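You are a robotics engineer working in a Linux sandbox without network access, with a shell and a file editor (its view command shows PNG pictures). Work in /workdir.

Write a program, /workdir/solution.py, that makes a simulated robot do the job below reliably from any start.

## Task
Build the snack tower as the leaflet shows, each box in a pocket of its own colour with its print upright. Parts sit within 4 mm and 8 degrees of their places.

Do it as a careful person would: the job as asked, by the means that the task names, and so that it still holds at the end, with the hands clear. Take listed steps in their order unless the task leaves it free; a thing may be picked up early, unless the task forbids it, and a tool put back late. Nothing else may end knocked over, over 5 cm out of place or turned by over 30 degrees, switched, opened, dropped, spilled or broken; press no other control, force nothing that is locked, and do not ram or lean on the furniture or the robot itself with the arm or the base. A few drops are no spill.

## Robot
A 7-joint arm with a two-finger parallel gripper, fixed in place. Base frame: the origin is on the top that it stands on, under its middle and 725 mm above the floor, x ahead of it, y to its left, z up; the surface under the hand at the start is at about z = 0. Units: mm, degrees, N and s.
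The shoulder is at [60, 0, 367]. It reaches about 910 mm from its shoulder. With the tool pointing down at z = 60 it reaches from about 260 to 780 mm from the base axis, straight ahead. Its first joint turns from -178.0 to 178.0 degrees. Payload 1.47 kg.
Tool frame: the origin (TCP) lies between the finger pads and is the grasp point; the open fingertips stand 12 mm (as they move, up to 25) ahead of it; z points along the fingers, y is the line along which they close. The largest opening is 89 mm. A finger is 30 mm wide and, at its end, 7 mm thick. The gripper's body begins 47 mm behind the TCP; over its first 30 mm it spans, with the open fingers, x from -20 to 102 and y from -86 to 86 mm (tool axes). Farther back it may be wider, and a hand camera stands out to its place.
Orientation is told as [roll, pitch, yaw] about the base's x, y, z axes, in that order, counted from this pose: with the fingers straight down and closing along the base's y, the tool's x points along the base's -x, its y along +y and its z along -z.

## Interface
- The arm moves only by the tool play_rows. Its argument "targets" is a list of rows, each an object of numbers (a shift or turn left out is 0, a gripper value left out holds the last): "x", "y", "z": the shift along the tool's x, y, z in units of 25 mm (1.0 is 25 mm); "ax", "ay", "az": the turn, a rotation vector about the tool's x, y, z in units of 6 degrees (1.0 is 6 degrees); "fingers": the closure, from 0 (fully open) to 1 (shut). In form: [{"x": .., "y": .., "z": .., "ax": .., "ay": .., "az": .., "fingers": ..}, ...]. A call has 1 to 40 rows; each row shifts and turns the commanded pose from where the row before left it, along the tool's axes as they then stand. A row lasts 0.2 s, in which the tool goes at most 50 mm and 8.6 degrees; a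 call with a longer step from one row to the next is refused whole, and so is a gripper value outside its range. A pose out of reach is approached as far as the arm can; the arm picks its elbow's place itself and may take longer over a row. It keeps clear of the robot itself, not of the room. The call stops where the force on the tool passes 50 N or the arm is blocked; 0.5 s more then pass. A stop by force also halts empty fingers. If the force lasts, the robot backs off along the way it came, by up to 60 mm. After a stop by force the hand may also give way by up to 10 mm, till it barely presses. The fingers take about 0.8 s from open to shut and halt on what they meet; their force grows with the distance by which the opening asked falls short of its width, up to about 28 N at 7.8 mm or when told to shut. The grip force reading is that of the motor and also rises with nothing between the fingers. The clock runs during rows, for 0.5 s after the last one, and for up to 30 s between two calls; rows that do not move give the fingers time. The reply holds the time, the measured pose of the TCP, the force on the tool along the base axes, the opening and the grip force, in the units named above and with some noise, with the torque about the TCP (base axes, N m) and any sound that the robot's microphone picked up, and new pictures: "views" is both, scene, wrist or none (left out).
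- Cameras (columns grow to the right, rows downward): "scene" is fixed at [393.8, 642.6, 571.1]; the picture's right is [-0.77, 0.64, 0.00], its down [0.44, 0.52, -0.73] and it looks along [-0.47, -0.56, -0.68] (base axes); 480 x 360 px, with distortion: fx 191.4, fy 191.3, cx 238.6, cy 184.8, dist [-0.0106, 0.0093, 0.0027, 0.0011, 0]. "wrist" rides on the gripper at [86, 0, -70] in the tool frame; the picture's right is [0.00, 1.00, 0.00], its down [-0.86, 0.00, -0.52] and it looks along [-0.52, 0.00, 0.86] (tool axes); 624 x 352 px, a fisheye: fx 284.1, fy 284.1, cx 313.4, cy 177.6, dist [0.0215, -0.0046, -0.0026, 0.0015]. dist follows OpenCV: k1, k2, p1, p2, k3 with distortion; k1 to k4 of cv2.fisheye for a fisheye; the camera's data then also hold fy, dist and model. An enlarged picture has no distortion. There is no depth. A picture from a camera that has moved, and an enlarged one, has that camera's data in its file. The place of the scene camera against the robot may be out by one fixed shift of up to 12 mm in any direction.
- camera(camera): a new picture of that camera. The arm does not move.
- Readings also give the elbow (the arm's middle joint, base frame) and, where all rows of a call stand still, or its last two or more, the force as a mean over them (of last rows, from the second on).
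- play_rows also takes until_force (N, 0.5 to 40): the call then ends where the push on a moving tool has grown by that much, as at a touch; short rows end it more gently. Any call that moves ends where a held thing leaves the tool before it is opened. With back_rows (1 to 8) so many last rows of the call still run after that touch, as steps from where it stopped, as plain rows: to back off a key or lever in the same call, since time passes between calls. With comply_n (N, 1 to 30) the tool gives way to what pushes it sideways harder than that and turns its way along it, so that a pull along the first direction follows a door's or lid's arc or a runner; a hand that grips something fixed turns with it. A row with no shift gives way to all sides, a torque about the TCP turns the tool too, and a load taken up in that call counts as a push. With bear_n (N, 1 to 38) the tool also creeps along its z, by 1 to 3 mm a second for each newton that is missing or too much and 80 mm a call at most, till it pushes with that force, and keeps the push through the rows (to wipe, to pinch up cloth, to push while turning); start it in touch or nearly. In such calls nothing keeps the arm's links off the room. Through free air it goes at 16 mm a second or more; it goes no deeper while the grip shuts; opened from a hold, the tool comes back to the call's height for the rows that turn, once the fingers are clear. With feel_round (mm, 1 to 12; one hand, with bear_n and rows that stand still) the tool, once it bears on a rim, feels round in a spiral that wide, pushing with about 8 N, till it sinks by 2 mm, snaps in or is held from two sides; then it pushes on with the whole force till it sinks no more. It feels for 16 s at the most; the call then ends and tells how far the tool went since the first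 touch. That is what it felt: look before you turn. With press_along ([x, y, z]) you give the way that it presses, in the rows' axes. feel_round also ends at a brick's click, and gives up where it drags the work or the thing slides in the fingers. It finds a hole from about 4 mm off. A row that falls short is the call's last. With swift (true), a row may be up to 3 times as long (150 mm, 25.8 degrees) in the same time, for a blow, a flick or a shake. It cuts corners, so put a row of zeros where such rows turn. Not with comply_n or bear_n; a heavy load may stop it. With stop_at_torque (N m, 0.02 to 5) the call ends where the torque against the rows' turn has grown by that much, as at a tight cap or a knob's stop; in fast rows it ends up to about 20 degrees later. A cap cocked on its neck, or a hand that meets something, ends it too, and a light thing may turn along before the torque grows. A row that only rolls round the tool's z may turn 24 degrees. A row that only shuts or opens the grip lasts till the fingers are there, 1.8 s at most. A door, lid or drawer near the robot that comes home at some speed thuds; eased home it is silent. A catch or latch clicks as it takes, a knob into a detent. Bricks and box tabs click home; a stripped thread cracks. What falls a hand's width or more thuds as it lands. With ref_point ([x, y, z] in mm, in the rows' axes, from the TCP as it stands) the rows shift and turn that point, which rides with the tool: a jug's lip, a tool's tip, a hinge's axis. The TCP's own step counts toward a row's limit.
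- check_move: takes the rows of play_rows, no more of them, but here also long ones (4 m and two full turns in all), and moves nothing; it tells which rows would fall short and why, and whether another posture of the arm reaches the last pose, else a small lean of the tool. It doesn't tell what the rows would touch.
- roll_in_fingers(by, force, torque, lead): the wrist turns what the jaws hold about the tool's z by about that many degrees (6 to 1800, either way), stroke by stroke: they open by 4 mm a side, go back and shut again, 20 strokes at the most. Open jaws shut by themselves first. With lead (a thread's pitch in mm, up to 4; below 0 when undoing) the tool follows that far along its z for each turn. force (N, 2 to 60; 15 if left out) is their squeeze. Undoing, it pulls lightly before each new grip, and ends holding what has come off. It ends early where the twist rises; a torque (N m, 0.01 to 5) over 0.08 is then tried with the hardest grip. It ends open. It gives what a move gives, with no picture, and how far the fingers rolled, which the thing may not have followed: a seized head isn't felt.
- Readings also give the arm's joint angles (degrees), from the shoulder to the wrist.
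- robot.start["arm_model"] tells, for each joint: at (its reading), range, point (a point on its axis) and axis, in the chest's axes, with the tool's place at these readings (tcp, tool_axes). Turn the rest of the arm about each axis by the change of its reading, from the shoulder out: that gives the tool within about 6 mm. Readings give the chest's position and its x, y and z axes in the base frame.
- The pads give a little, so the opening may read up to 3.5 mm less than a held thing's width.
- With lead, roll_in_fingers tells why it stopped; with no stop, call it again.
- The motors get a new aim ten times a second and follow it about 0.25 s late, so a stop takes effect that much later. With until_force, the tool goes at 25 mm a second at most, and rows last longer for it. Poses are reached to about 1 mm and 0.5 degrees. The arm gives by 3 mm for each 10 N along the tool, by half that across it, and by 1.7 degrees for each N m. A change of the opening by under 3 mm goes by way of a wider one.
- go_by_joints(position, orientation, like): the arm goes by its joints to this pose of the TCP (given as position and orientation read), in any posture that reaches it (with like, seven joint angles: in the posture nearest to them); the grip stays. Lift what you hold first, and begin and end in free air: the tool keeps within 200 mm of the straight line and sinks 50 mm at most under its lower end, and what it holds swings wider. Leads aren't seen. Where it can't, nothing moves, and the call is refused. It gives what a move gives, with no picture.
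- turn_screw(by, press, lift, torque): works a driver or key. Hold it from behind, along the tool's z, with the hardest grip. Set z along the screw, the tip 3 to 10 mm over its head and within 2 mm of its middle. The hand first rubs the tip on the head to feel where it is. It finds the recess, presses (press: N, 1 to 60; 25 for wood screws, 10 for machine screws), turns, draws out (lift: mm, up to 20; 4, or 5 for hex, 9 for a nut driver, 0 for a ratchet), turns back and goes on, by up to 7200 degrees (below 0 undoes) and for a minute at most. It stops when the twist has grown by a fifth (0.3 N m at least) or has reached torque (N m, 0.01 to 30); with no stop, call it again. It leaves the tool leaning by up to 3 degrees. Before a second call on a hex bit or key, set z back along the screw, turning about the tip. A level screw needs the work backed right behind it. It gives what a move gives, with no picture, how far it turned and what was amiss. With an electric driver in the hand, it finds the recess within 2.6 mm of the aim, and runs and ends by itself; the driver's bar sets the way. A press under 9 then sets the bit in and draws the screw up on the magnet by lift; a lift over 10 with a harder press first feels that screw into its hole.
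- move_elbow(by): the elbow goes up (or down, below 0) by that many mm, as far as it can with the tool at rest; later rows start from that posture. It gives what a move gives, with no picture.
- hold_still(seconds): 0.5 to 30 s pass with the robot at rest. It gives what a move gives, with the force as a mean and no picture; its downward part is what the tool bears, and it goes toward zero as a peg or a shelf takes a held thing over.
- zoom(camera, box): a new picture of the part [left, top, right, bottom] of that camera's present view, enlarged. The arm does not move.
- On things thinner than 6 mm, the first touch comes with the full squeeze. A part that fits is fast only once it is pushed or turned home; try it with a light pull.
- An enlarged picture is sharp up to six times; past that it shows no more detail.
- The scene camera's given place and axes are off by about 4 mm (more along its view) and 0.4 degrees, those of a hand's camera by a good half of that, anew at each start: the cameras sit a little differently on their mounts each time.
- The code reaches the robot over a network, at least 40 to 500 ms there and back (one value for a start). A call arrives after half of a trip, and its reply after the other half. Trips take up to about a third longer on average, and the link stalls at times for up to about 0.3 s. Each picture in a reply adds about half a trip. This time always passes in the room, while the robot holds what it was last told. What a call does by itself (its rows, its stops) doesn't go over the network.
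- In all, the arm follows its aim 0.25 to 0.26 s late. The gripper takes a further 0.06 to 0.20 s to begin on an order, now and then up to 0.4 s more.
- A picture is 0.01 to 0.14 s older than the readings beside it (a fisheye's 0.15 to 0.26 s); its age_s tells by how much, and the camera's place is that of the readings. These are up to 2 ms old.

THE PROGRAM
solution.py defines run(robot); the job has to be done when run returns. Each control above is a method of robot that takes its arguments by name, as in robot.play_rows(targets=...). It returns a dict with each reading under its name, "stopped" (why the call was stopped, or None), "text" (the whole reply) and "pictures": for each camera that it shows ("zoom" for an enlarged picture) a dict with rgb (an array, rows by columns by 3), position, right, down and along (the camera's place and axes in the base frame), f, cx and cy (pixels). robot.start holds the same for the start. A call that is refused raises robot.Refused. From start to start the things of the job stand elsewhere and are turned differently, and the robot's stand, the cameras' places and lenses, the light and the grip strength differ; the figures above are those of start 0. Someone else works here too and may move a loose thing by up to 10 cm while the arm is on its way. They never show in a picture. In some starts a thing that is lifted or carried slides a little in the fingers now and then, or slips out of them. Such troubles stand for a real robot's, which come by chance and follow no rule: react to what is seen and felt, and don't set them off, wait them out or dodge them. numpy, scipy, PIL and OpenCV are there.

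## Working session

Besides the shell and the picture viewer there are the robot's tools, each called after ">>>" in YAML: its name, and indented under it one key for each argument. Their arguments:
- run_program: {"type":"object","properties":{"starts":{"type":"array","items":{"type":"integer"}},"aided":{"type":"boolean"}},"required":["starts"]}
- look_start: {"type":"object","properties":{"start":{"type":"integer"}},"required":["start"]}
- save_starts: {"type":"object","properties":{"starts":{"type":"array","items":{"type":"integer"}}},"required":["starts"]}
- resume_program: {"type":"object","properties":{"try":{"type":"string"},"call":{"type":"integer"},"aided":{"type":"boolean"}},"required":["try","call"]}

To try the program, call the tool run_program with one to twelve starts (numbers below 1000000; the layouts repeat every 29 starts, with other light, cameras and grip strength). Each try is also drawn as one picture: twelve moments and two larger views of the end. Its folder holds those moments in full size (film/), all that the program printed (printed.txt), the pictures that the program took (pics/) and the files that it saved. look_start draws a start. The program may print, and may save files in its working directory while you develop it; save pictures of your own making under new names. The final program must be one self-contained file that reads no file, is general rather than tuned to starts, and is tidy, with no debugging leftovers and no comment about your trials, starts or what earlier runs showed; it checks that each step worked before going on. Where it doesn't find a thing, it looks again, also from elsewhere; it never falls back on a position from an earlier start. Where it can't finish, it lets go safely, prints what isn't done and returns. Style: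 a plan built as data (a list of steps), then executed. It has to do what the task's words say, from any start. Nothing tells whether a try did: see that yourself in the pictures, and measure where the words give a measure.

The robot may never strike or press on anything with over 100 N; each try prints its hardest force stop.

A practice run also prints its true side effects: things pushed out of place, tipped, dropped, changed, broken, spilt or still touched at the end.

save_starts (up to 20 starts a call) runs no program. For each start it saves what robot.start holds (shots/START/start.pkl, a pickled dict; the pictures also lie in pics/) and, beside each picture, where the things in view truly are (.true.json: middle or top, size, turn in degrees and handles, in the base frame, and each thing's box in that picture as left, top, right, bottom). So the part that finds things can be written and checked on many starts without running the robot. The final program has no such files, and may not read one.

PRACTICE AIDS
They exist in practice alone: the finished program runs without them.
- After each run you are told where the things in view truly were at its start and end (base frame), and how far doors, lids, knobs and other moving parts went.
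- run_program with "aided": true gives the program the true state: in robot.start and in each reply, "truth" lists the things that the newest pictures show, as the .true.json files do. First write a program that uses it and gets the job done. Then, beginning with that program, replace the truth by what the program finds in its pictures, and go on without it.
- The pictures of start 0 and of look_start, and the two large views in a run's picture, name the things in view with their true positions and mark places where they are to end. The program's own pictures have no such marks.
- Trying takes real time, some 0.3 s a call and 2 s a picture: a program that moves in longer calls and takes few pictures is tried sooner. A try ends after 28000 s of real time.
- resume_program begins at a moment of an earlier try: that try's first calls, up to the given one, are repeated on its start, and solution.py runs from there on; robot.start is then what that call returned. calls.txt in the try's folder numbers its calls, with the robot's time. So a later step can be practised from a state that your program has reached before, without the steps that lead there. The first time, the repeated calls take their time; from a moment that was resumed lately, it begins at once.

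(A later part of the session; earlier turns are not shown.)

```bash
cd /workdir && cat src/p3_arm.py src/p4_vision.py
```

```text
# ---------------------------------------------------------------- the robot

OPEN = 88.7
SPARE = 14.0      # the open fingers stand this much wider than what they are to take
DOWN = np.diag([-1.0, 1.0, -1.0, 1.0])     # the tool's pose at orientation zero
PAD_CORNERS = lattice([-14, 14], [1, 6], [-1])

STAND = [block(DARK, 270, 345, 68, 100, shift(5, 42.5)),
         cylinder(DARK, 200, 0, 68),
         cylinder(DARK, 56, 100, 1600, shift(-100, 170)),
         cylinder(DARK, 84, 100, 122, shift(-100, 170))]
COLUMN = [cylinder(WHITE, 130, 100, 430, shift(60, 0))]


class Trouble(Exception):
    """Something did not go as planned."""


def finger_tip(opening):
    """How far the fingertips stand ahead of the TCP; the fingers swing on 55 mm links."""
    return np.sqrt(55 ** 2 - (opening / 2 - 9) ** 2) - 29.9


def finger_solids(opening):
    half, tip = opening / 2, finger_tip(opening)
    return [block(HAND, width, outer - inner, tip - back, tip - front, shift(y=side * (half + (inner + outer) / 2)))
            for side in (-1, 1)
            for width, inner, outer, front, back in ((30, 0, 7, 0, 40), (28, 1, 13, 17, 44), (30, 3, 24, 36, 60),
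                                                     (30, 10, 40, 50, 84))]


PALM = [block(HAND, 42, 104, -92, -47), block(HAND, 92, 84, -165, -88, shift(-6)),
        block(HAND, 40, 44, -98, -58, shift(90)), block(HAND, 50, 24, -122, -92, shift(58))]


@lru_cache(maxsize=None)
def hand_spheres(opening):
    """Spheres that cover the hand, and the fingertips as they stand once they have closed a little."""
    centres, radii = spheres_of(finger_solids(opening) + PALM)
    corners = np.vstack([PAD_CORNERS + (0, gap / 2, finger_tip(gap)) for gap in (opening, opening - SPARE)])
    return np.vstack([centres, corners, corners * (1, -1, 1)]), np.r_[radii, np.ones(2 * len(corners))]


def hand_gaps(solids, poses, opening, load=None):
    """The least gap that the hand, and the points of what it holds, leave in each pose."""
    centres, radii = hand_spheres(opening)
    if load is not None:
        centres, radii = np.vstack([centres, load]), np.r_[radii, np.ones(len(load))]
    return clearance(solids + STAND + COLUMN, carry(poses, centres), radii)


def pieces(start, goal, pitch):
    """The poses that cut a straight way into rows."""
    distance, angle = apart(start, goal)
    count = max(1, int(np.ceil(max(distance / pitch, angle / 7))))
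    return [between(start, goal, (k + 1) / count) for k in range(count)]


class Chain:
    """The arm's kinematics. Every method takes stacks of postures or poses."""
    LINK_RADII = np.array([50, 52, 58, 68, 58, 58, 60, 64, 82, 70, 70, 70])

    def __init__(self, start):
        model = start["arm_model"]
        chest = np.round(start["chest position"])
        self.at = np.radians(model["at"])
        self.low, self.high = np.radians(model["range"]).T
        self.points, self.axes = np.array(model["point"]) + chest, unit(np.array(model["axis"], float))
        self.tool = shift(*(model["tcp"] + chest))
        self.tool[:3, :3] = Rotation.from_matrix(np.array(model["tool_axes"]).T).as_matrix()
        self.cross = np.array([np.cross(np.eye(3), axis) for axis in self.axes])

    def forward(self, q):
        """The tool's poses, and a point and the direction of each joint's axis."""
        angle = (q - self.at)[..., None, None]
        turns = np.eye(3) + np.sin(angle) * self.cross + (1 - np.cos(angle)) * (self.cross @ self.cross)
        pose = np.tile(np.eye(4), (len(q), 1, 1))
        rot, origin = pose[:, :3, :3], pose[:, :3, 3]
        points, axes = np.empty((2, len(q), 7, 3))
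        for k in range(7):
            points[:, k], axes[:, k] = rot @ self.points[k] + origin, rot @ self.axes[k]
            rot = rot @ turns[:, k]
            origin = points[:, k] - rot @ self.points[k]
        pose[:, :3, :3], pose[:, :3, 3] = rot, origin
        return pose @ self.tool, points, axes

    def jacobian(self, q):
        pose, points, axes = self.forward(q)
        moves = np.cross(axes, pose[:, None, :3, 3] - points) / 300
        return pose, np.concatenate([moves, axes], 2).transpose(0, 2, 1)

    def solve(self, goals, q, rounds=30):
        """Postures that reach the goals, found from q with little swivel of the elbow."""
        q, active = np.array(q, float), np.arange(len(q))
        ease = np.array([1, 1, 0.03, 1, 1, 1, 50])
        for _ in range(rounds):
            pose, jac = self.jacobian(q[active])
            error = np.c_[(goals[active, :3, 3] - pose[:, :3, 3]) / 300, np.cross(pose[:, :3, 2], goals[active, :3, 2])]
            eased = jac * ease
            step = eased.transpose(0, 2, 1) @ np.linalg.solve(eased @ jac.transpose(0, 2, 1) + 4e-4 * np.eye(6), error[..., None])
            step = step[..., 0] / np.maximum(1, np.abs(step[:, :6, 0]).max(1, keepdims=True) / 0.5)
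            q[active, :6] = np.clip(q[active] + step, self.low + 0.04, self.high - 0.04)[:, :6]
            active = active[norm(error) > 5e-4]
            if not len(active):
                break
        pose = self.forward(q)[0]
        roll = np.arctan2((goals[:, :3, 0] * pose[:, :3, 1]).sum(1), (goals[:, :3, 0] * pose[:, :3, 0]).sum(1))
        q[:, 6] = (q[:, 6] + roll + np.pi) % (2 * np.pi) - np.pi
        reached = (norm(goals[:, :3, 3] - pose[:, :3, 3]) < 0.5) & (norm(goals[:, :3, 2] - pose[:, :3, 2]) < 0.004)
        return q, reached & (np.abs(q[:, 6]) < self.high[6] - 0.1)

    def postures(self, goals, widely=False):
        """Postures for the goals, with the index of the goal that each reaches."""
        wrist = goals[:, :3, 3] - 200 * goals[:, :3, 2] - self.points[0]
        bearing = np.arctan2(wrist[:, 1], wrist[:, 0])
        seeds = [(0, 0, 0, 2.0, bend, 0.8, 0) for bend in (0, 1.5, -1.5)]
        if widely:
            seeds += [(-swivel, lean, swivel, 2.2, bend, 0.8, 0) for swivel in (-1.2, -0.6, 0.6, 1.2)
                      for lean in (-0.5, 0.6) for bend in (1.2, -1.2)]
            seeds += [(np.pi, -0.6, swivel, 2.0, bend, 0.8, 0) for swivel in (-2.6, 2.6) for bend in (1.2, -1.2)]
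        which = np.repeat(np.arange(len(goals)), len(seeds))
        q = np.tile(np.array(seeds, float), (len(goals), 1))
        q[:, 0] = (q[:, 0] + bearing[which] + np.pi) % (2 * np.pi) - np.pi
        q, reached = self.solve(goals[which], q)
        keep = np.flatnonzero(reached)
        keep = keep[np.unique(np.c_[which[keep], np.round(q[keep, :6] / 0.4)], axis=0, return_index=True)[1]]
        return q[keep], which[keep]

    def strain(self, q):
        """A cost for postures that are twisted, close to a limit or close to singular."""
        room = np.minimum(q - self.low, self.high - q)
        weakest = np.linalg.svd(self.jacobian(q)[1], compute_uv=False)[:, -1]
        return (0.5 * np.abs(q[:, 2]) + 0.3 * np.abs(q[:, 4]) + 6 * np.maximum(0.25 - room, 0).sum(1)
                + 8 * np.maximum(0.25 - weakest, 0))

    def links(self, q):
        """The middles of spheres that cover the arm, from the flange back."""
        pose, points, axes = self.forward(q)
        tcp, way, wrist = pose[:, :3, 3], pose[:, :3, 2], points[:, 5]
        centres = ([tcp - back * way for back in (180, 215, 255)]
                   + [wrist - back * axes[:, 4] for back in (0, 70, 140, 210, 280)] + [points[:, 3]]
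                   + [points[:, 1] + share * (points[:, 3] - points[:, 1]) for share in (0.75, 0.5, 0.25)])
        return np.stack(centres, 1)


class Arm:
    """Moves the robot and keeps track of the pose that it was last told."""

    def __init__(self, robot):
        self.robot, self.chain = robot, Chain(robot.start)
        self.read(robot.start)
        self.opening = OPEN

    def read(self, reply, aim=None):
        self.reply = reply
        self.pose = shift(*reply["position"])
        self.pose[:3, :3] = Rotation.from_euler("xyz", reply["orientation"], degrees=True).as_matrix() @ DOWN[:3, :3]
        self.q, self.width = np.radians(reply["joint angles"]), reply["width"]
        on_aim = aim is not None and not reply["stopped"] and within(aim, self.pose, 5, 2.5)
        self.aim = aim if on_aim else self.pose
        return on_aim

    def follow(self, poses, **options):
        """Goes through poses that lie a row apart; tells whether it got to the last."""
        for first in range(0, len(poses), 40):
            part = [self.aim, *poses[first:first + 40]]
            moves = [inverse(a) @ b for a, b in zip(part, part[1:])]
            rows = [dict(zip(("x", "y", "z", "ax", "ay", "az"),
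                             np.r_[move[:3, 3] / 25, np.degrees(rotvec_of(move)) / 6].tolist())) for move in moves]
            if not self.read(self.robot.play_rows(targets=rows, **options), part[-1]):
                return False
        return True

    def line(self, goal, pitch=40.0, **options):
        """Goes straight to the goal; tells whether it got there."""
        return self.follow(pieces(self.aim, goal, pitch), **options)

    def feel_round(self, radius, force):
        """Bears down and feels round for a hole."""
        self.read(self.robot.play_rows(targets=[{"z": 0}] * 5, bear_n=force, feel_round=radius,
                                       press_along=(-self.pose[2, :3]).tolist()))

    def settle(self, goal):
        """Takes out what is left between the measured pose and the goal."""
        for _ in range(3):
            if within(self.pose, goal, 0.5, 0.35):
                break
            self.line(self.aim @ inverse(self.pose) @ goal)

    def fingers(self, opening):
        closure = float(np.clip(1 - opening / OPEN, 0, 1))
        self.read(self.robot.play_rows(targets=[{"fingers": closure}]), self.aim)
        self.opening = opening

    def swing(self, q):
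        """Goes to a posture by the joints, in hops that keep close to straight lines."""
        start = self.q
        path = start + np.linspace(0, 1, 25)[:, None] * (q - start)
        poses = self.chain.forward(path)[0]
        tcp, first = poses[:, :3, 3], 0
        while first < len(path) - 1:
            last = len(path) - 1
            while last > first + 1:
                part = tcp[first:last + 1]
                if (norm(part - np.linspace(part[0], part[-1], len(part))).max() < 130
                        and part[:, 2].min() > min(part[0, 2], part[-1, 2]) - 30):
                    break
                last -= 1
            orientation = Rotation.from_matrix((poses[last] @ DOWN)[:3, :3]).as_euler("xyz", degrees=True)
            try:
                arrived = self.read(self.robot.go_by_joints(position=tcp[last].tolist(), orientation=orientation.tolist(),
                                                            like=np.degrees(path[last]).tolist()), poses[last])
            except self.robot.Refused:
                stations = [self.aim, *poses[first + 1:last + 1]]
                arrived = self.follow([pose for a, b in zip(stations, stations[1:]) for pose in pieces(a, b, 30)])
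            if not arrived:
                raise Trouble(self.reply["stopped"] or "the arm fell short")
            first = last

    def gaps(self, solids, q, opening, load=None):
        """The least gap that the arm, the hand and what it holds leave in each posture."""
        return np.minimum(hand_gaps(solids, self.chain.forward(q)[0], opening, load), self.link_gaps(solids, q))

    def link_gaps(self, solids, q):
        links, radii = self.chain.links(q), self.chain.LINK_RADII
        return np.minimum(clearance(solids + STAND, links, radii) + 5, clearance(COLUMN, links[:, :5], radii[:5]) + 15)

    def way_is_clear(self, solids, a, b, load, margin, ends):
        """Whether the joints can go straight from a to b; close to its ends the way may be as tight as they are."""
        share = np.linspace(0, 1, 4 + int(np.abs(b - a).max() / 0.05))
        path = a + share[:, None] * (b - a)
        needed = np.full(len(path), float(margin))
        for q, gap in ends:
            needed = np.minimum(needed, gap - 2 + 40 * np.abs(path - q).max(1))
        if (self.gaps(solids, path[2::5], self.opening, load) < needed[2::5]).any():
            return False
        return (self.gaps(solids, path, self.opening, load) >= needed).all()

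    def route(self, solids, goal, load=None, margin=18, effort=40):
        """Postures that lead clear of everything to the goal, or None."""
        both = np.array([self.q, goal])
        ends = list(zip(both, self.gaps(solids, both, self.opening, load)))

        def clear(a, b):
            return self.way_is_clear(solids, a, b, load, margin, ends)

        if clear(*both):
            return [goal]
        random = np.random.default_rng(0)
        poses = self.chain.forward(both)[0]
        lifts = np.array([shift(x, y, z) for z in (60, 130, 220) for x, y in ((0, 0), (-60, 0), (0, 60), (0, -60))])
        raised = [self.chain.solve(lifts @ pose, np.tile(q, (len(lifts), 1))) for pose, q in zip(poses, both)]
        shares = random.uniform(0, 1, (6 * effort, 1))
        loose = both[0] + shares * (both[1] - both[0]) + random.normal(0, 1, (len(shares), 7)) * (0.4, 0.4, 0.3, 0.5, 0.4, 0.4, 0.2)
        vias = np.vstack([q[ok] for q, ok in raised] + [np.clip(loose, self.chain.low + 0.1, self.chain.high - 0.1)])
        vias = vias[self.gaps(solids, vias, self.opening, load) > margin]
        vias = vias[np.argsort(norm(vias - both[0]) + norm(vias - both[1]))][:effort]
        onward, backward = [], []
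        for via in vias:
            from_start, to_goal = clear(both[0], via), clear(via, goal)
            if from_start and to_goal:
                return [via, goal]
            onward += [via] * bool(from_start)
            backward += [via] * bool(to_goal)
        for a, b in sorted(product(onward, backward), key=lambda pair: norm(pair[0] - pair[1]))[:effort]:
            if clear(a, b):
                return [a, b, goal]
        return None

    def travel(self, solids, goal, load=None):
        route = self.route(solids, goal, load)
        if route is None:
            raise Trouble("no clear way")
        for q in route:
            self.swing(q)


# ---------------------------------------------------------------- pictures

MOUNT = shift(86, 0, -70) @ turn("z", 90) @ turn("x", -31.15)     # the hand's camera in the tool's frame

# colour: its hue, how far a hue may differ, and its least saturation
HUES = {TAN: (38, 22, 0.25), RED: (1, 14, 0.38), BLUE: (221, 19, 0.33), GREEN: (150, 34, 0.28),
        PINK: (333, 21, 0.22), PURPLE: (266, 22, 0.25)}
GRAZING = 0.33      # a box's face that is seen more slantwise than this cosine may be lost in glare
TABLE_TINT = np.array([0.95, 1.0, 1.03])


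def likeness(rgb, colour):
    """How much each pixel looks like the colour, from 0 to 1; for white, its pale brightness on a log scale."""
    if colour == WHITE:
        return 1.2 * np.log(rgb.min(-1) + 6)
    if colour not in HUES:
        return np.zeros(rgb.shape[:-1], np.float32)
    hsv = cv2.cvtColor(rgb, cv2.COLOR_RGB2HSV)
    hue, spread, least = HUES[colour]
    off = np.abs((hsv[..., 0] - hue + 180) % 360 - 180)
    saturation = hsv[..., 1] * hsv[..., 2] / (hsv[..., 2] + 6)
    return np.clip((spread - off) / 10 + 0.5, 0, 1) * np.clip((saturation - least) / 0.2 + 0.5, 0, 1)


class Lens:
    """What is learnt about a camera: its white balance, and how it sits differently from what it reports."""

    def __init__(self):
        self.gains, self.error = np.ones(3, np.float32), np.eye(4)


class View:
    """One undistorted picture, with the hand as it stood."""

    def __init__(self, picture, lens, hand=()):
        self.raw, self.lens, self.hand = np.ascontiguousarray(picture["rgb"]), lens, list(hand)
        self.f, self.centre = picture["f"], np.array([picture["cx"], picture["cy"]])
        self.size = np.array(self.raw.shape[1::-1])
        self.reported = shift(*picture["position"])
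        self.reported[:3, :3] = Rotation.from_matrix(np.c_[picture["right"], picture["down"], picture["along"]]).as_matrix()

    @property
    def pose(self):
        return self.reported @ self.lens.error

    @property
    def eye(self):
        return self.pose[:3, 3]

    @property
    def rgb(self):
        return self.raw * self.lens.gains

    def project(self, points):
        """Pixels and depths of points."""
        local = (points - self.eye) @ self.pose[:3, :3]
        depth = local[..., 2]
        return self.centre + self.f * local[..., :2] / np.maximum(depth, 1e-3)[..., None], depth

    def rays(self, pixels):
        return unit(np.c_[(pixels - self.centre) / self.f, np.ones(len(pixels))] @ self.pose[:3, :3].T)

    def shows(self, pixels, border=2):
        return ((pixels >= border) & (pixels <= self.size - 1 - border)).all(-1)

    def colours(self, pixels):
        """Colours at a two-dimensional array of pixels."""
        where = pixels.astype(np.float32)
        return cv2.remap(self.raw, where[..., 0], where[..., 1], cv2.INTER_LINEAR,
                         borderMode=cv2.BORDER_REPLICATE) * self.lens.gains


# ---------------------------------------------------------------- fitting a thing's edges to pictures

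# Points on a thing (in its frame) where a picture should show an edge, with the edge's normal in
# the picture and the colours before and behind it.
Contour = namedtuple("Contour", "points normals before behind")


def contour_of(thing, view, others, pitch):
    own = thing.solids
    points, tangents = (np.vstack(part) for part in zip(*(edges_of(solid, view.eye, pitch) for solid in own)))
    pixels, depth = view.project(points)
    along = view.project(points + 0.1 * tangents)[0] - pixels
    keep = view.shows(pixels, 4) & (depth > 20) & (norm(along) * depth > 0.025 * view.f)
    points, tangents, pixels, depth = points[keep], tangents[keep], pixels[keep], depth[keep]
    normals = unit(along[keep][:, ::-1] * (1, -1))
    aside = normals * np.maximum(1.5, 0.7 * view.f / depth)[:, None]
    solids = own + others + view.hand
    reach, index = cast(solids, view.eye, view.rays(np.vstack([pixels, pixels - aside, pixels + aside])))
    reach, index = reach.reshape(3, -1), index.reshape(3, -1)[1:]
    before, behind = np.array([solid.colour for solid in solids] + [DARK])[index]
    mine = (index >= 0) & (index < len(own))
    covered = ((reach[1:] < norm(points - view.eye) + np.where(np.array([before, behind]) == HAND, 3, -4)) & ~mine).any(0)
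    keep = (reach[0] > norm(points - view.eye) - 0.7) & mine.any(0) & ~covered
    shows = (before != behind) | ((before == WHITE) & (index[0] != index[1]) & mine.all(0))
    before, behind = np.where(mine[0], before, DARK), np.where(mine[1], behind, DARK)
    local = carry(inverse(thing.pose), points)
    if thing.kind in BOXES:
        outward, toward = local - (0, 0, thing.kind.half[2]), unit(view.eye - points) @ thing.pose[:3, :3]
        facing_eye = np.sign(outward) * toward * (np.abs(outward) > thing.kind.half - 0.01)
        shows &= ~((facing_eye > 0) & (facing_eye < GRAZING)).any(1)
        across = unit(np.cross(tangents @ thing.pose[:3, :3], toward))
        across *= np.sign((across * outward).sum(1, keepdims=True))
        local -= ROUNDING * (np.abs(across).sum(1, keepdims=True) - 1) * across
    keep &= shows
    return Contour(local[keep], normals[keep], before[keep], behind[keep])


def edge_offsets(view, contour, pixels, scale, reach):
    """How far along each normal the picture shows its edge (in pixels), and how plainly."""
    stride = max(1.0, scale / 4, reach / 24)
    count = int(reach / stride) + 6
    offsets = np.arange(-count, count + 1) * stride
    sideways = contour.normals[:, None, ::-1] * (1, -1) * stride
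    strips = pixels[:, None] + offsets[:, None] * contour.normals[:, None]
    rgb = sum(view.colours(strips + k * sideways) for k in (-1, 0, 1)) / 3
    contrast = np.zeros(rgb.shape[:2])
    plain = contour.before == contour.behind
    for colour in set(contour.before) | set(contour.behind):
        sign = np.where(contour.behind == colour, 1, -1) * ((contour.before == colour) | (contour.behind == colour))
        if colour != DARK:
            contrast[sign != 0] += sign[sign != 0, None] * likeness(rgb[sign != 0], colour)
    response = 3.3 * ndimage.gaussian_filter1d(contrast, 1.3, axis=1, order=1)
    response[plain] = 2 * np.abs(response[plain])
    any_edge = norm(ndimage.gaussian_filter1d(np.log(rgb + 6), 1.3, axis=1, order=1))
    response = np.maximum(response, 0.28 * np.tanh(6 * any_edge))
    nearness = np.exp(-0.5 * (offsets / (reach + stride)) ** 2) * (np.abs(offsets) <= reach + stride)
    rows, best = np.arange(len(pixels)), (np.minimum(response, 0.8 + 0.1 * response) * nearness).argmax(1)
    best = np.clip(best, 3, 2 * count - 3)
    slope = norm(ndimage.gaussian_filter1d(rgb, 0.9, axis=1, order=1))
    around = best[:, None] + np.arange(-2, 3)
    weights = slope[rows[:, None], around] ** 4 + 1e-9
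    return (offsets[around] * weights).sum(1) / weights.sum(1), response[rows, best]


def edge_terms(thing, view, contour, reach):
    """Misses in mm, their weights, and their derivatives by the thing's motion, its outline's swelling and the camera's motion."""
    points = carry(thing.pose, contour.points)
    pixels, depth = view.project(points)
    scale = view.f / depth
    offsets, response = edge_offsets(view, contour, pixels, scale.mean(), max(reach * scale.mean(), 2.0))
    slant = (contour.normals * (pixels - view.centre)).sum(1) / view.f
    pull = np.c_[contour.normals, -slant] @ view.pose[:3, :3].T
    by_thing = np.c_[pull, np.cross(points - thing.middle, pull)]
    by_camera = -np.c_[pull @ view.pose[:3, :3], np.cross(points - view.eye, pull) @ view.pose[:3, :3]]
    outward = (contour.before != DARK).astype(float) - (contour.behind != DARK)
    return offsets / scale, np.clip(response / 0.2 - 0.5, 0, 1), np.hypot(0.25, 0.5 / scale), np.c_[by_thing, outward, by_camera]


def trust(mm, degrees, frame=np.eye(4)):
    """How firmly a pose is known, from its spreads along and about the frame's axes."""
    axes = np.kron(np.eye(2), frame[:3, :3])
    return axes @ np.diag(np.r_[np.broadcast_to(mm, 3), np.radians(np.broadcast_to(degrees, 3))] ** -2.0) @ axes.T


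RESTING = trust((20, 20, 0.05), (0.05, 0.05, 30))
FREE = trust(8, 10)
SWELLING = 0.3      # an outline may look about this much too wide or too narrow all round


def fit(thing, views, others, prior=RESTING, reach=6.0, lens=None, pitch=None):
    """Moves the thing till its edges match the views; returns the share of them that do, and how many were tried.

    With a lens, that camera's mounting error is estimated as well.
    """
    pitch = pitch or float(np.clip(thing.kind.half.max() / 14, 2, 8))
    first_pose, first_middle = thing.pose, thing.middle
    others = [solid for solid in others if solid.colour != DARK or solid.half[2] < 100]
    firm = block_diag(prior, SWELLING ** -2, *[trust((2.2, 2.2, 5), 0.3)] * bool(lens))
    contours, share, count = [], 0.0, 0
    for stage, span in enumerate([reach, reach, reach / 2, reach / 3, min(reach / 3, 1.2), min(reach / 3, 1.0)]):
        if stage in (0, 2, 4):
            contours = [(view, contour_of(thing, view, others, pitch)) for view in views]
        terms = [edge_terms(thing, view, contour, span) for view, contour in contours if len(contour.points) > 3]
        if not terms:
            return 0.0, 0
        miss, plain, spread, jac = (np.concatenate(part) for part in zip(*terms))
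        drift = np.r_[thing.middle - first_middle, rotvec_of(thing.pose @ inverse(first_pose)), 0]
        if lens:
            drift = np.r_[drift, lens.error[:3, 3], rotvec_of(lens.error)]
        jac, step, sunk = jac[:, :len(firm)], np.zeros(len(firm)), -lowest(thing.solids)
        for width in (0.7, 0.45, 0.3, 0.3):
            left = miss - jac @ step
            weights = plain * 0.3 / spread ** 2 / (1 + (left / (width * span + spread)) ** 2) ** 2
            stiffness, pull = jac.T @ (jac * weights[:, None]) + firm, jac.T @ (weights * miss) - firm @ drift
            step = np.linalg.solve(stiffness, pull)
            if step[2] < sunk:     # the table holds it up
                stiffness[2, 2] += 100
                pull[2] += 100 * sunk
                step = np.linalg.solve(stiffness, pull)
        thing.pose = twist(step[3:6], thing.middle + step[:3]) @ shift(*-thing.middle) @ thing.pose
        if lens:
            lens.error = lens.error @ twist(step[10:], step[7:10])
        share, count = float((plain * (np.abs(miss - jac @ step) < 0.4 + 1.5 * spread)).mean()), len(miss)
    return share, count
```

```bash
cd /workdir && cat src/p5_find.py src/p6_world.py src/p7_eyes.py
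```

```text
# ---------------------------------------------------------------- finding things in pictures


class Grid:
    """Square cells over a level rectangle; arrays over it are indexed by x, then y."""

    def __init__(self, frame, half, cell):
        self.cell = cell
        self.shape = tuple(2 * int(h / cell) + 1 for h in half)
        self.frame = frame @ shift(*(-cell * (n // 2) for n in self.shape))

    def points(self, indices, z=0.0):
        indices = np.atleast_2d(indices)
        return carry(self.frame, np.c_[indices * self.cell, np.full(len(indices), z)])

    def indices(self, points):
        return carry(inverse(self.frame), points)[..., :2] / self.cell

    def warp(self, view, image, z=0.0):
        """The image laid on the level at height z; zero where the view doesn't reach."""
        local = inverse(view.pose) @ self.frame @ shift(z=z)
        plane = np.c_[local[:3, 1] * self.cell, local[:3, 0] * self.cell, local[:3, 3]]
        lens = np.array([[view.f, 0, view.centre[0]], [0, view.f, view.centre[1]], [0, 0, 1]])
        laid = cv2.warpPerspective(image, lens @ plane, self.shape[::-1], flags=cv2.INTER_LINEAR | cv2.WARP_INVERSE_MAP)
        rows, columns = np.ogrid[:self.shape[0], :self.shape[1]]
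        laid[plane[2, 0] * columns + plane[2, 1] * rows + plane[2, 2] < 20] = 0
        return laid


def backdrop(view, solids, coarse=4):
    """Per pixel, how far the view's rays go before they meet the hand, the robot or a solid, and its colour."""
    solids = solids + view.hand + [solid._replace(colour=HAND) for solid in STAND + COLUMN]
    columns, rows = (np.arange(n // coarse) * coarse + (coarse - 1) / 2 for n in view.size)
    reach, index = cast(solids, view.eye, view.rays(lattice(rows, columns)[:, ::-1]))
    colours = np.array([solid.colour for solid in solids] + [HAND], np.uint8)[index]
    return (cv2.resize(image.reshape(len(rows), -1), tuple(view.size), interpolation=cv2.INTER_NEAREST)
            for image in (np.minimum(reach, 1e5).astype(np.float32), colours))


def grown(mask, pixels):
    return cv2.dilate(mask.astype(np.uint8), np.ones((2 * pixels + 1,) * 2)) > 0


def find_table(views):
    """The table's frame: the dark rectangle in the views, with its x away from the robot."""
    grid = Grid(shift(300), (1300, 1300), 10)
    total, count = np.zeros((2,) + grid.shape, np.float32)
    for view in views:
        free = (~grown(next(backdrop(view, [])) < 1e4, 5)).astype(np.float32)
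        total += grid.warp(view, free * np.log(view.rgb[..., :2].mean(-1) + 5))
        count += grid.warp(view, free)
    seen, shade = count > 0.5, total / np.maximum(count, 0.5)
    limit = cv2.threshold((40 * shade[seen]).astype(np.uint8), 0, 1, cv2.THRESH_OTSU)[0] / 40
    darkness = (np.clip((limit - shade) / 0.2, -1, 1) * seen).astype(np.float32)
    middle, best = (grid.shape[0] // 2,) * 2, (-np.inf, None)
    for yaw in np.arange(0, 180, 1.0):
        turned = cv2.warpAffine(darkness, cv2.getRotationMatrix2D(middle, -yaw, 1), grid.shape)
        score = ndimage.uniform_filter(turned, (2 * TABLE_HALF / grid.cell).astype(int) | 1, mode="constant")
        index = np.unravel_index(score.argmax(), score.shape)
        if score[index] > best[0]:
            best = score[index], shift(300) @ turn("z", yaw) @ shift(*(np.array(index) - middle) * grid.cell)
    frame = best[1]
    return frame if frame[:3, 0] @ frame[:3, 3] > 0 else frame @ turn("z", 180)


def paleness(view, plain, size):
    """How much each pixel looks whiter than the plain ground round it, for a thing of this size in pixels."""
    rgb = view.rgb
    shade = 40 * np.log(rgb.min(-1) + 6)
    usual = np.median(shade[plain]) if plain.any() else 255
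    ground = np.where(plain, shade, usual)[::8, ::8].clip(0, 255).astype(np.uint8)
    ground = cv2.resize(cv2.medianBlur(ground, int(np.clip(size / 3, 5, 151)) | 1), tuple(view.size))
    grey = (rgb.min(-1) + 6) / (rgb.max(-1) + 6)
    return np.clip((shade - ground - 10) / 8 + 0.5, 0, 1) * np.clip((grey - 0.68) / 0.1 + 0.5, 0, 1)


def white_balance(views, table):
    """The gains that give the table its true tint."""
    top = [block(DARK, *1.8 * TABLE_HALF, -30, 0, table)]
    pixels = np.vstack([view.raw[list(backdrop(view, top))[1] == DARK][::20] for view in views]) + 1.0
    return (TABLE_TINT / np.median(pixels / pixels[:, 1:2], 0)).astype(np.float32)


def votes_for(view, kind, colour, behind):
    """Per pixel, above zero where this colour shows and the known things don't account for it, below where it doesn't show."""
    plain = ~grown((behind != DARK) & (behind != TAN), 3)
    size = 2 * kind.half.max() * view.f / max(view.eye[2], 150)
    if colour == WHITE:
        return np.minimum(1.6 * paleness(view, plain, size) - 0.6, plain).astype(np.float32)
    votes = 1.6 * likeness(view.rgb, colour) - 0.6
    if kind in BOXES:
        votes = np.maximum(votes, 0.6 * paleness(view, plain, size) - 0.6)
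    return np.minimum(votes, ~grown((behind == colour) | (behind == HAND) | (behind == WHITE), 3)).astype(np.float32)


class Search:
    """Looks for one kind of thing by the colours in some views, among solids that are known."""

    def __init__(self, kind, views, known):
        self.kind, self.views, self.known = kind, views, known
        telling = [solid for solid in kind.solids if solid.colour == kind.colour or solid.colour not in (TAN, WHITE, HAND)]
        self.palette = sorted({solid.colour for solid in telling})
        self.size = kind.half.max()
        skins = [skin_of(solid, max(7, self.size / 6)) for solid in telling]
        self.points, self.faces = (np.vstack(part).astype(np.float32) for part in zip(*skins))
        self.colours = np.concatenate([np.full(len(points), self.palette.index(solid.colour))
                                       for solid, (points, _) in zip(telling, skins)])
        self.least_area = 0.1 * norm(self.faces).sum()
        self.depths, self.votes = [], []
        for view in views:
            depth, behind = backdrop(view, known)
            self.depths.append(cv2.erode(depth, np.ones((5, 5))))
            self.votes.append(np.array([votes_for(view, kind, colour, behind) for colour in self.palette]))

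    def score(self, poses):
        """For each pose, the area (mm2) that the views agree with less what they don't, and the two added up."""
        agreed, seen = np.zeros((2, len(poses)))
        for view, depth, votes in zip(self.views, self.depths, self.votes):
            pixel, ahead = view.project(poses[0, :3, 3])
            if ahead < 0 or not view.shows(pixel, -3 * self.size * view.f / ahead):
                continue
            local = (inverse(view.pose) @ poses).astype(np.float32)
            points = carry(local, self.points)
            far = norm(points)
            area = np.maximum(-(points * (self.faces @ local[:, :3, :3].transpose(0, 2, 1))).sum(-1), 0) / far
            pixels = view.centre + 0.5 + view.f * points[..., :2] / np.maximum(points[..., 2:], 1)
            columns, rows = np.moveaxis(np.clip(pixels, 0, view.size - 1).astype(int), -1, 0)
            area *= view.shows(pixels, 0) & (far < depth[rows, columns] + 10)
            area *= votes[self.colours, rows, columns]
            agreed += area.sum(1)
            seen += np.abs(area).sum(1)
        return agreed, seen

    def volume(self, grid, heights):
        """The views' mean vote for each colour, height and cell; votes against count for little."""
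        total, count = np.zeros((len(self.palette), len(heights)) + grid.shape, np.float32), np.zeros((len(heights),) + grid.shape)
        flat = grid.points(lattice(*map(np.arange, grid.shape)))[:, :2].reshape(grid.shape + (2,))
        for view, depth, votes in zip(self.views, self.depths, self.votes):
            aside = norm(flat - view.eye[:2])
            for level, z in enumerate(heights):
                open_to_view = grid.warp(view, depth, z) > np.hypot(aside, view.eye[2] - z) - 14
                count[level] += open_to_view
                for colour, image in enumerate(votes):
                    laid = grid.warp(view, image, z) * open_to_view
                    total[colour, level] += np.maximum(laid, 0.25 * laid)
        return (total / (count + 0.7)).astype(np.float32)

    def guesses(self, frame, half, heights, count):
        """For each of the most likely places within the rectangle, the best pose there for each way of resting."""
        grid = Grid(frame, half, max(4, self.size / 16))
        pitch = 2 * grid.cell
        levels = np.arange(0, min(2 * self.kind.half[2], 110) + max(heights) + pitch, pitch) + pitch / 2
        volume, span = self.volume(grid, levels), int(1.5 * self.size / grid.cell) + 2
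        maps, poses = [], []
        for height, rest in product(heights, self.kind.rests):
            period = 360 / self.kind.fold if rest is self.kind.rests[0] else 360
            yaws = np.arange(-30, 31, 10) if self.kind is LEAFLET else np.arange(0, period, 10)
            turned = [shift(z=height) @ turn("z", yaw) @ resting(self.kind, rest) for yaw in yaws]
            scores = np.zeros((len(turned),) + grid.shape, np.float32)
            for pose, score in zip(turned, scores):
                points = carry(pose, self.points)
                cells = np.round(points[:, :2] / grid.cell).astype(int) + span
                kernel = np.zeros((len(self.palette), len(levels) + 1, 2 * span + 1, 2 * span + 1), np.float32)
                np.add.at(kernel, (self.colours, np.minimum(points[:, 2] // pitch, len(levels)).astype(int), *cells.T), norm(self.faces))
                for index in np.argwhere(kernel[:, :-1].any((2, 3))):
                    score += cv2.filter2D(volume[tuple(index)], -1, kernel[tuple(index)], borderType=cv2.BORDER_CONSTANT)
            maps.append(scores.max(0))
            poses.append((np.array(turned), scores.argmax(0)))
        maps, cells = np.array(maps), lattice(*map(np.arange, grid.shape)).reshape(grid.shape + (2,))
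        for _ in range(count):
            peak = np.unravel_index(maps.max(0).argmax(), grid.shape)
            near = norm(cells - peak) * grid.cell < 0.7 * self.size
            found = []
            for score, (turned, best) in zip(maps, poses):
                cell = np.unravel_index(np.where(near, score, -np.inf).argmax(), grid.shape)
                found.append(grid.frame @ shift(*np.array(cell) * grid.cell) @ turned[best[cell]])
            yield found
            maps[:, near] = -np.inf

    def climb(self, pose, spreads):
        """A pose near this one that scores best; spreads are along (mm) and about (degrees) the room's axes."""
        random, centre = np.random.default_rng(0), shift(z=self.kind.half[2])
        middle = pose @ centre
        spreads = np.r_[spreads[:3], np.radians(spreads[3:])]
        for shrink in 0.75 ** np.arange(7):
            moves = random.normal(0, shrink, (80, 6)) * spreads
            poses = np.tile(middle, (len(moves), 1, 1))
            poses[:, :3, :3] = Rotation.from_rotvec(moves[:, 3:]).as_matrix() @ middle[:3, :3]
            poses[:, :3, 3] += moves[:, :3]
            move = moves[np.argsort(-self.score(poses @ inverse(centre))[0])[:8]].mean(0)
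            middle = twist(move[3:], middle[:3, 3] + move[:3]) @ shift(*-middle[:3, 3]) @ middle
        return middle @ inverse(centre)

    def judge(self, pose, prior):
        """Fits the edges from this pose on and tells how well the result suits the views."""
        thing = Thing(self.kind, pose)
        share, _ = fit(thing, self.views, self.known, prior, reach=max(5, self.size / 14))
        agreed, seen = self.score(thing.pose[None])
        return Sighting(thing, share, agreed[0], agreed[0] / (seen[0] + 1))

    def convinces(self, sighting):
        return sighting.share > 0.35 and sighting.purity > 0.2 and sighting.area > self.least_area


# share: of the edges that match; area and purity: what the colours say, in all and per area seen.
Sighting = namedtuple("Sighting", "thing share area purity")


def resting(kind, rest):
    """The thing's pose when it lies in this way on z = 0, with its middle over the origin."""
    pose = rest @ shift(z=-kind.half[2])
    return shift(z=-lowest(placed(kind.solids, pose))) @ pose


# ---------------------------------------------------------------- what is where

FIXTURES = (LEAFLET, WAFER_BOARD, MINT_BOARD)
STOCK = {LEAFLET: 1, BASE: 1, TIER: 1, WAFER_BOARD: 1, MINT_BOARD: 1,
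         RED_BOX: 4, BLUE_BOX: 4, GREEN_BOX: 4, FLOWER: 1, POST: 1}


def busyness(thing, views):
    """How much more the views vary at a board's fittings than they do all over it."""
    fittings = [carry(thing.pose, skin_of(solid, 8)[0]) for solid in thing.kind.solids[1:]]
    groups = [carry(thing.pose, skin_of(thing.kind.solids[0], 12)[0])] + fittings
    samples = [[] for _ in groups]
    for view in views:
        shade = ndimage.gaussian_gradient_magnitude(np.log(view.rgb[..., 0] + 6), 1)
        plain = ~grown(likeness(view.rgb, TAN) < 0.3, 2)
        for points, found in zip(groups, samples):
            pixels, depth = view.project(points)
            columns, rows = pixels[view.shows(pixels) & (depth > 0)].astype(int).T
            found += list(shade[rows, columns][plain[rows, columns]])
    usual = np.percentile(samples[0] or [1], 30)
    return sum(min(np.median(found) / usual, 8) - 4 for found in samples[1:] if len(found) > 20)


class World:
    """The table and the things that are known to be on it."""

    def __init__(self, table):
        self.table, self.things = table, []

    def all_of(self, kind):
        return [thing for thing in self.things if thing.kind is kind]

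    def missing(self):
        return [kind for kind, count in STOCK.items() if len(self.all_of(kind)) < count]

    def solids(self, *without):
        return [solid for thing in self.things if thing not in without for solid in thing.solids]

    def scenery(self, *without):
        """What a picture shows besides these things."""
        return self.solids(*without) + [block(DARK, *2 * TABLE_HALF - 16, -30, 0, self.table)]

    def obstacles(self, *without):
        return self.solids(*without) + placed(ROOM, self.table)

    def ground(self, point):
        """The height of the table, or of a board on it, under a point."""
        boards = self.all_of(WAFER_BOARD) + self.all_of(MINT_BOARD)
        on_board = any(distance_to(board.solids[0], np.r_[point[:2], BOARD_TOP / 2]) < 0 for board in boards)
        return BOARD_TOP * on_board

    def laid_down(self, thing):
        """The nearest pose in which the thing would lie still on the ground."""
        ups = [turn("z", yaw)[:3, :3] @ rest[2, :3] for rest in thing.kind.rests for yaw in np.arange(0, 360, 360 / thing.kind.fold)]
        up = thing.pose[2, :3]
        if thing.kind in BOXES:
            ups.append(-UP)
        if thing.kind is POST:
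            ups.append(unit(up * (1, 1, 0)))
        axis = thing.pose[:3, :3] @ max(ups, key=lambda candidate: candidate @ up)
        level = twist(unit(np.cross(axis, UP)) * np.arccos(min(axis[2], 1)))
        pose = shift(*thing.middle) @ level @ shift(*-thing.middle) @ thing.pose
        ground = 0 if thing.kind in FIXTURES else self.ground(thing.middle)
        return shift(z=ground - lowest(placed(thing.kind.solids, pose))) @ pose

    def best_sighting(self, search, lying, leaning):
        """Of the poses that these lead to, lying still or leaning, the one that suits the views best."""
        sightings = [search.judge(self.laid_down(Thing(search.kind, pose)), RESTING) for pose in lying]
        if search.kind not in FIXTURES + (BASE,):
            starts = leaning + [max(sightings, key=lambda sighting: sighting.share).thing.pose]
            for pose in starts:
                sightings.append(search.judge(pose, FREE))
                sightings[-1].thing.leans = True
        most = max(1, *(sighting.area for sighting in sightings))
        return max(sightings, key=lambda s: s.share + s.area / most - 0.15 * s.thing.leans)

    def discover(self, kind, views, frame=None, half=TABLE_HALF, heights=(4,)):
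        """Looks for one more thing of this kind within a rectangle, and notes it if it is there."""
        search = Search(kind, views, self.scenery())
        step = max(5, search.size / 12)
        flat, free = np.array([step, step, 0, 0, 0, 10]), np.array([step, step, step, 10, 10, 10])
        for guesses in search.guesses(self.table if frame is None else frame, half, heights, 3):
            lying = np.array([search.climb(self.laid_down(Thing(kind, pose)), flat) for pose in guesses[:len(kind.rests)]])
            leaning = np.array([search.climb(pose, free) for pose in guesses])
            leaning = search.climb(leaning[search.score(leaning)[0].argmax()], free / 2)
            sighting = self.best_sighting(search, lying[np.argsort(-search.score(lying)[0])[:3]], [leaning])
            self.last = sighting
            if search.convinces(sighting):
                thing = sighting.thing
                if kind in (WAFER_BOARD, MINT_BOARD):
                    ways = [Thing(board, thing.pose @ turn("z", yaw)) for board in (WAFER_BOARD, MINT_BOARD)
                            if not self.all_of(board) for yaw in (0, 90, 180, 270)]
                    thing = max(ways, key=lambda way: busyness(way, views))
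                    fit(thing, views, self.scenery(), reach=8)
                thing.views = list(views)
                self.things.append(thing)
                return thing
        return None

    def discover_all(self, views, **where):
        for kind in STOCK:
            while kind in self.missing() and self.discover(kind, views, **where):
                pass

    def riders(self, thing):
        """The thing and all that sits in it."""
        return [thing] + [rider for other in self.things if other.carrier is thing for rider in self.riders(other)]

    def move(self, thing, pose):
        change = pose @ inverse(thing.pose)
        for rider in self.riders(thing):
            rider.pose = change @ rider.pose

    def forget(self, thing):
        for rider in self.riders(thing):
            self.things.remove(rider)

    def track(self, thing, view, prior=None):
        """Brings the thing's pose up to date if the view shows it near its place; None if it shows too little of it."""
        if prior is None:
            prior = trust(1.5, 1.5) if thing.leans else trust((4, 4, 0.05), (0.05, 0.05, 5))
        trial = Thing(thing.kind, thing.pose)
        share, count = fit(trial, [view], self.scenery(thing), prior, reach=5)
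        if count < 25:
            return None
        if share > 0.55:
            self.move(thing, trial.pose)
        return share > 0.55

    def is_gone(self, thing, view):
        """Whether the view plainly shows that the thing isn't where it was."""
        pixel, depth = view.project(thing.middle)
        if depth < 0 or not view.shows(pixel, 20):
            return False
        search = Search(thing.kind, [view], self.scenery(thing))
        agreed, seen = search.score(thing.pose[None])
        if agreed[0] > -0.5 * seen[0] or seen[0] < search.least_area / 2:
            return False
        return fit(Thing(thing.kind, thing.pose), [view], self.scenery(thing), trust(2, 2), reach=4)[0] < 0.55

    def study(self, thing, view):
        """Works out from a close view and the earlier ones just how a loose thing lies; tells whether it is there."""
        kind, views = thing.kind, thing.views + [view]
        if self.is_gone(thing, view):
            return False
        poses = [thing.pose]
        if kind in (POST, FLOWER):
            poses = [thing.pose @ turn("z", 360 / kind.fold * share) for share in (0, 0.25, 0.5, 0.75)]
        if kind is POST and tilt_of(thing.pose) > 20:
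            poses += [end_for_end(kind, pose) for pose in poses]
        found = self.best_sighting(Search(kind, views, self.scenery(thing)), poses, poses * thing.leans).thing
        thing.pose, thing.leans, thing.views = found.pose, found.leans, views
        return self.track(thing, view) is not False

    def print_side(self, thing):
        """Above zero if the brand, a pale band on both faces, is at the box's top end; near zero if that isn't seen."""
        half, total, weight = thing.kind.half, 0.0, 1.0
        for view, side in product(thing.views, (-1, 1)):
            band = lattice(np.linspace(-0.75, 0.75, 14), [side], np.linspace(0.62, 0.8, 5)) * half
            points = carry(thing.pose, np.vstack([band, band * (1, 1, -1)]) + (0, 0, half[2]))
            pixels, depth = view.project(points)
            square_on = side * thing.pose[:3, 1] @ unit(view.eye - thing.middle)
            reach = cast(self.solids(thing) + view.hand + STAND, view.eye, unit(points - view.eye))[0]
            seen = (view.shows(pixels) & (depth > 0) & (reach > norm(points - view.eye))).reshape(2, -1).all(0)
            if square_on > 0.2 and seen.sum() > 20:
                rgb = view.colours(pixels.reshape(2, -1, 2))[:, seen] + 3
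                paler = (rgb.min(-1) / rgb.max(-1)).mean(1) @ (1, -1)
                worth = square_on * seen.mean() * (view.f / depth.mean()) ** 2
                total, weight = total + worth * paler, weight + worth
        return total / weight


# ---------------------------------------------------------------- looking

PICTURE_LAG = 0.5      # pictures are older than the readings, so the arm rests this long (s) before each


def facing(eye, target, roll):
    """A camera's pose at the eye, looking at the target and rolled about that line."""
    along = unit(target - eye)
    right = unit(np.cross(along, (1.0, 0.01, 0.02)))
    pose = shift(*eye)
    pose[:3, :3] = np.c_[right, np.cross(along, right), along]
    return pose @ turn("z", roll)


def way_up(bearing, slant):
    """The direction that leans from straight up by the slant, toward the bearing."""
    return (turn("z", bearing) @ turn("y", slant))[:3, 2]


class Eyes:
    """Takes pictures with the hand's camera, and brings it to where it sees well."""

    def __init__(self, arm):
        self.arm, self.lens = arm, Lens()
        self.fisheye = arm.robot.start["pictures"]["wrist"]

    def shoot(self, target=None, span=None):
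        """An enlarged picture that reaches a span (mm) round the target; without one, a wide picture."""
        height, width = self.fisheye["rgb"].shape[:2]
        middle, half = np.array([self.fisheye["cx"], self.fisheye["cy"]]), 0.7 * self.fisheye["f"]
        if target is not None:
            local = carry(inverse(self.arm.pose @ MOUNT), target[None])[0]
            middle = middle + self.fisheye["f"] * np.arctan2(norm(local[:2]), local[2]) * unit(local[:2])
            half = min(half, max(24, self.fisheye["f"] * np.arctan(span / norm(local))))
        middle = np.clip(middle, 24, (width - 24, height - 24))
        box = np.r_[np.maximum(middle - half, 0), np.minimum(middle + half, (width, height))]
        time.sleep(PICTURE_LAG)
        view = View(self.arm.robot.zoom(camera="wrist", box=box.tolist())["pictures"]["zoom"], self.lens)
        view.hand = placed(finger_solids(self.arm.width) + PALM[:1], view.reported @ inverse(MOUNT))
        return view

    def go_to_see(self, target, solids, distance, cost_of, screens=()):
        """Aims the camera at the target from the cheapest direction; cost_of(ways, rights) prices the camera's poses."""
        ways = [UP] + [way_up(bearing, slant) for slant in (18, 36, 54) for bearing in range(slant, slant + 360, 40)]
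        ways = np.array(ways)[cast(screens, target, np.array(ways))[0] > distance]
        cameras = np.array([facing(target + way * distance * far, target, roll)
                            for way in ways for far in (1, 1.35) for roll in range(0, 360, 45)]).reshape(-1, 4, 4)
        cost = cost_of(-cameras[:, :3, 2], cameras[:, :3, 0]) + norm(cameras[:, :3, 3] - target) / distance
        tools = cameras @ inverse(MOUNT)
        roomy = np.flatnonzero(hand_gaps(solids, tools, self.arm.opening) > 25)
        order = roomy[np.argsort(cost[roomy])]
        for batch in np.array_split(order, len(order) // 60 + 1):
            q, which = self.arm.chain.postures(tools[batch])
            total = cost[batch][which] + 0.4 * self.arm.chain.strain(q) + 0.15 * np.abs(q - self.arm.q).max(1, initial=0)
            clear = np.flatnonzero(self.arm.gaps(solids, q, self.arm.opening) > 25) if len(q) else []
            for k in sorted(clear, key=total.__getitem__)[:4]:
                try:
                    self.arm.travel(solids, q[k])
                    return True
                except Trouble:
                    continue
        return False


def from_above(ways, _):
    return 4 * np.arccos(ways[:, 2].clip(-1, 1))


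def from_way(wanted, rights_like=None):
    """A price for camera poses by how far their direction, and perhaps their roll, is from the one wanted."""
    def cost_of(ways, rights):
        cost = 4 * np.arccos((ways @ wanted).clip(-1, 1))
        return cost if rights_like is None else cost + 1 - rights @ rights_like
    return cost_of
```

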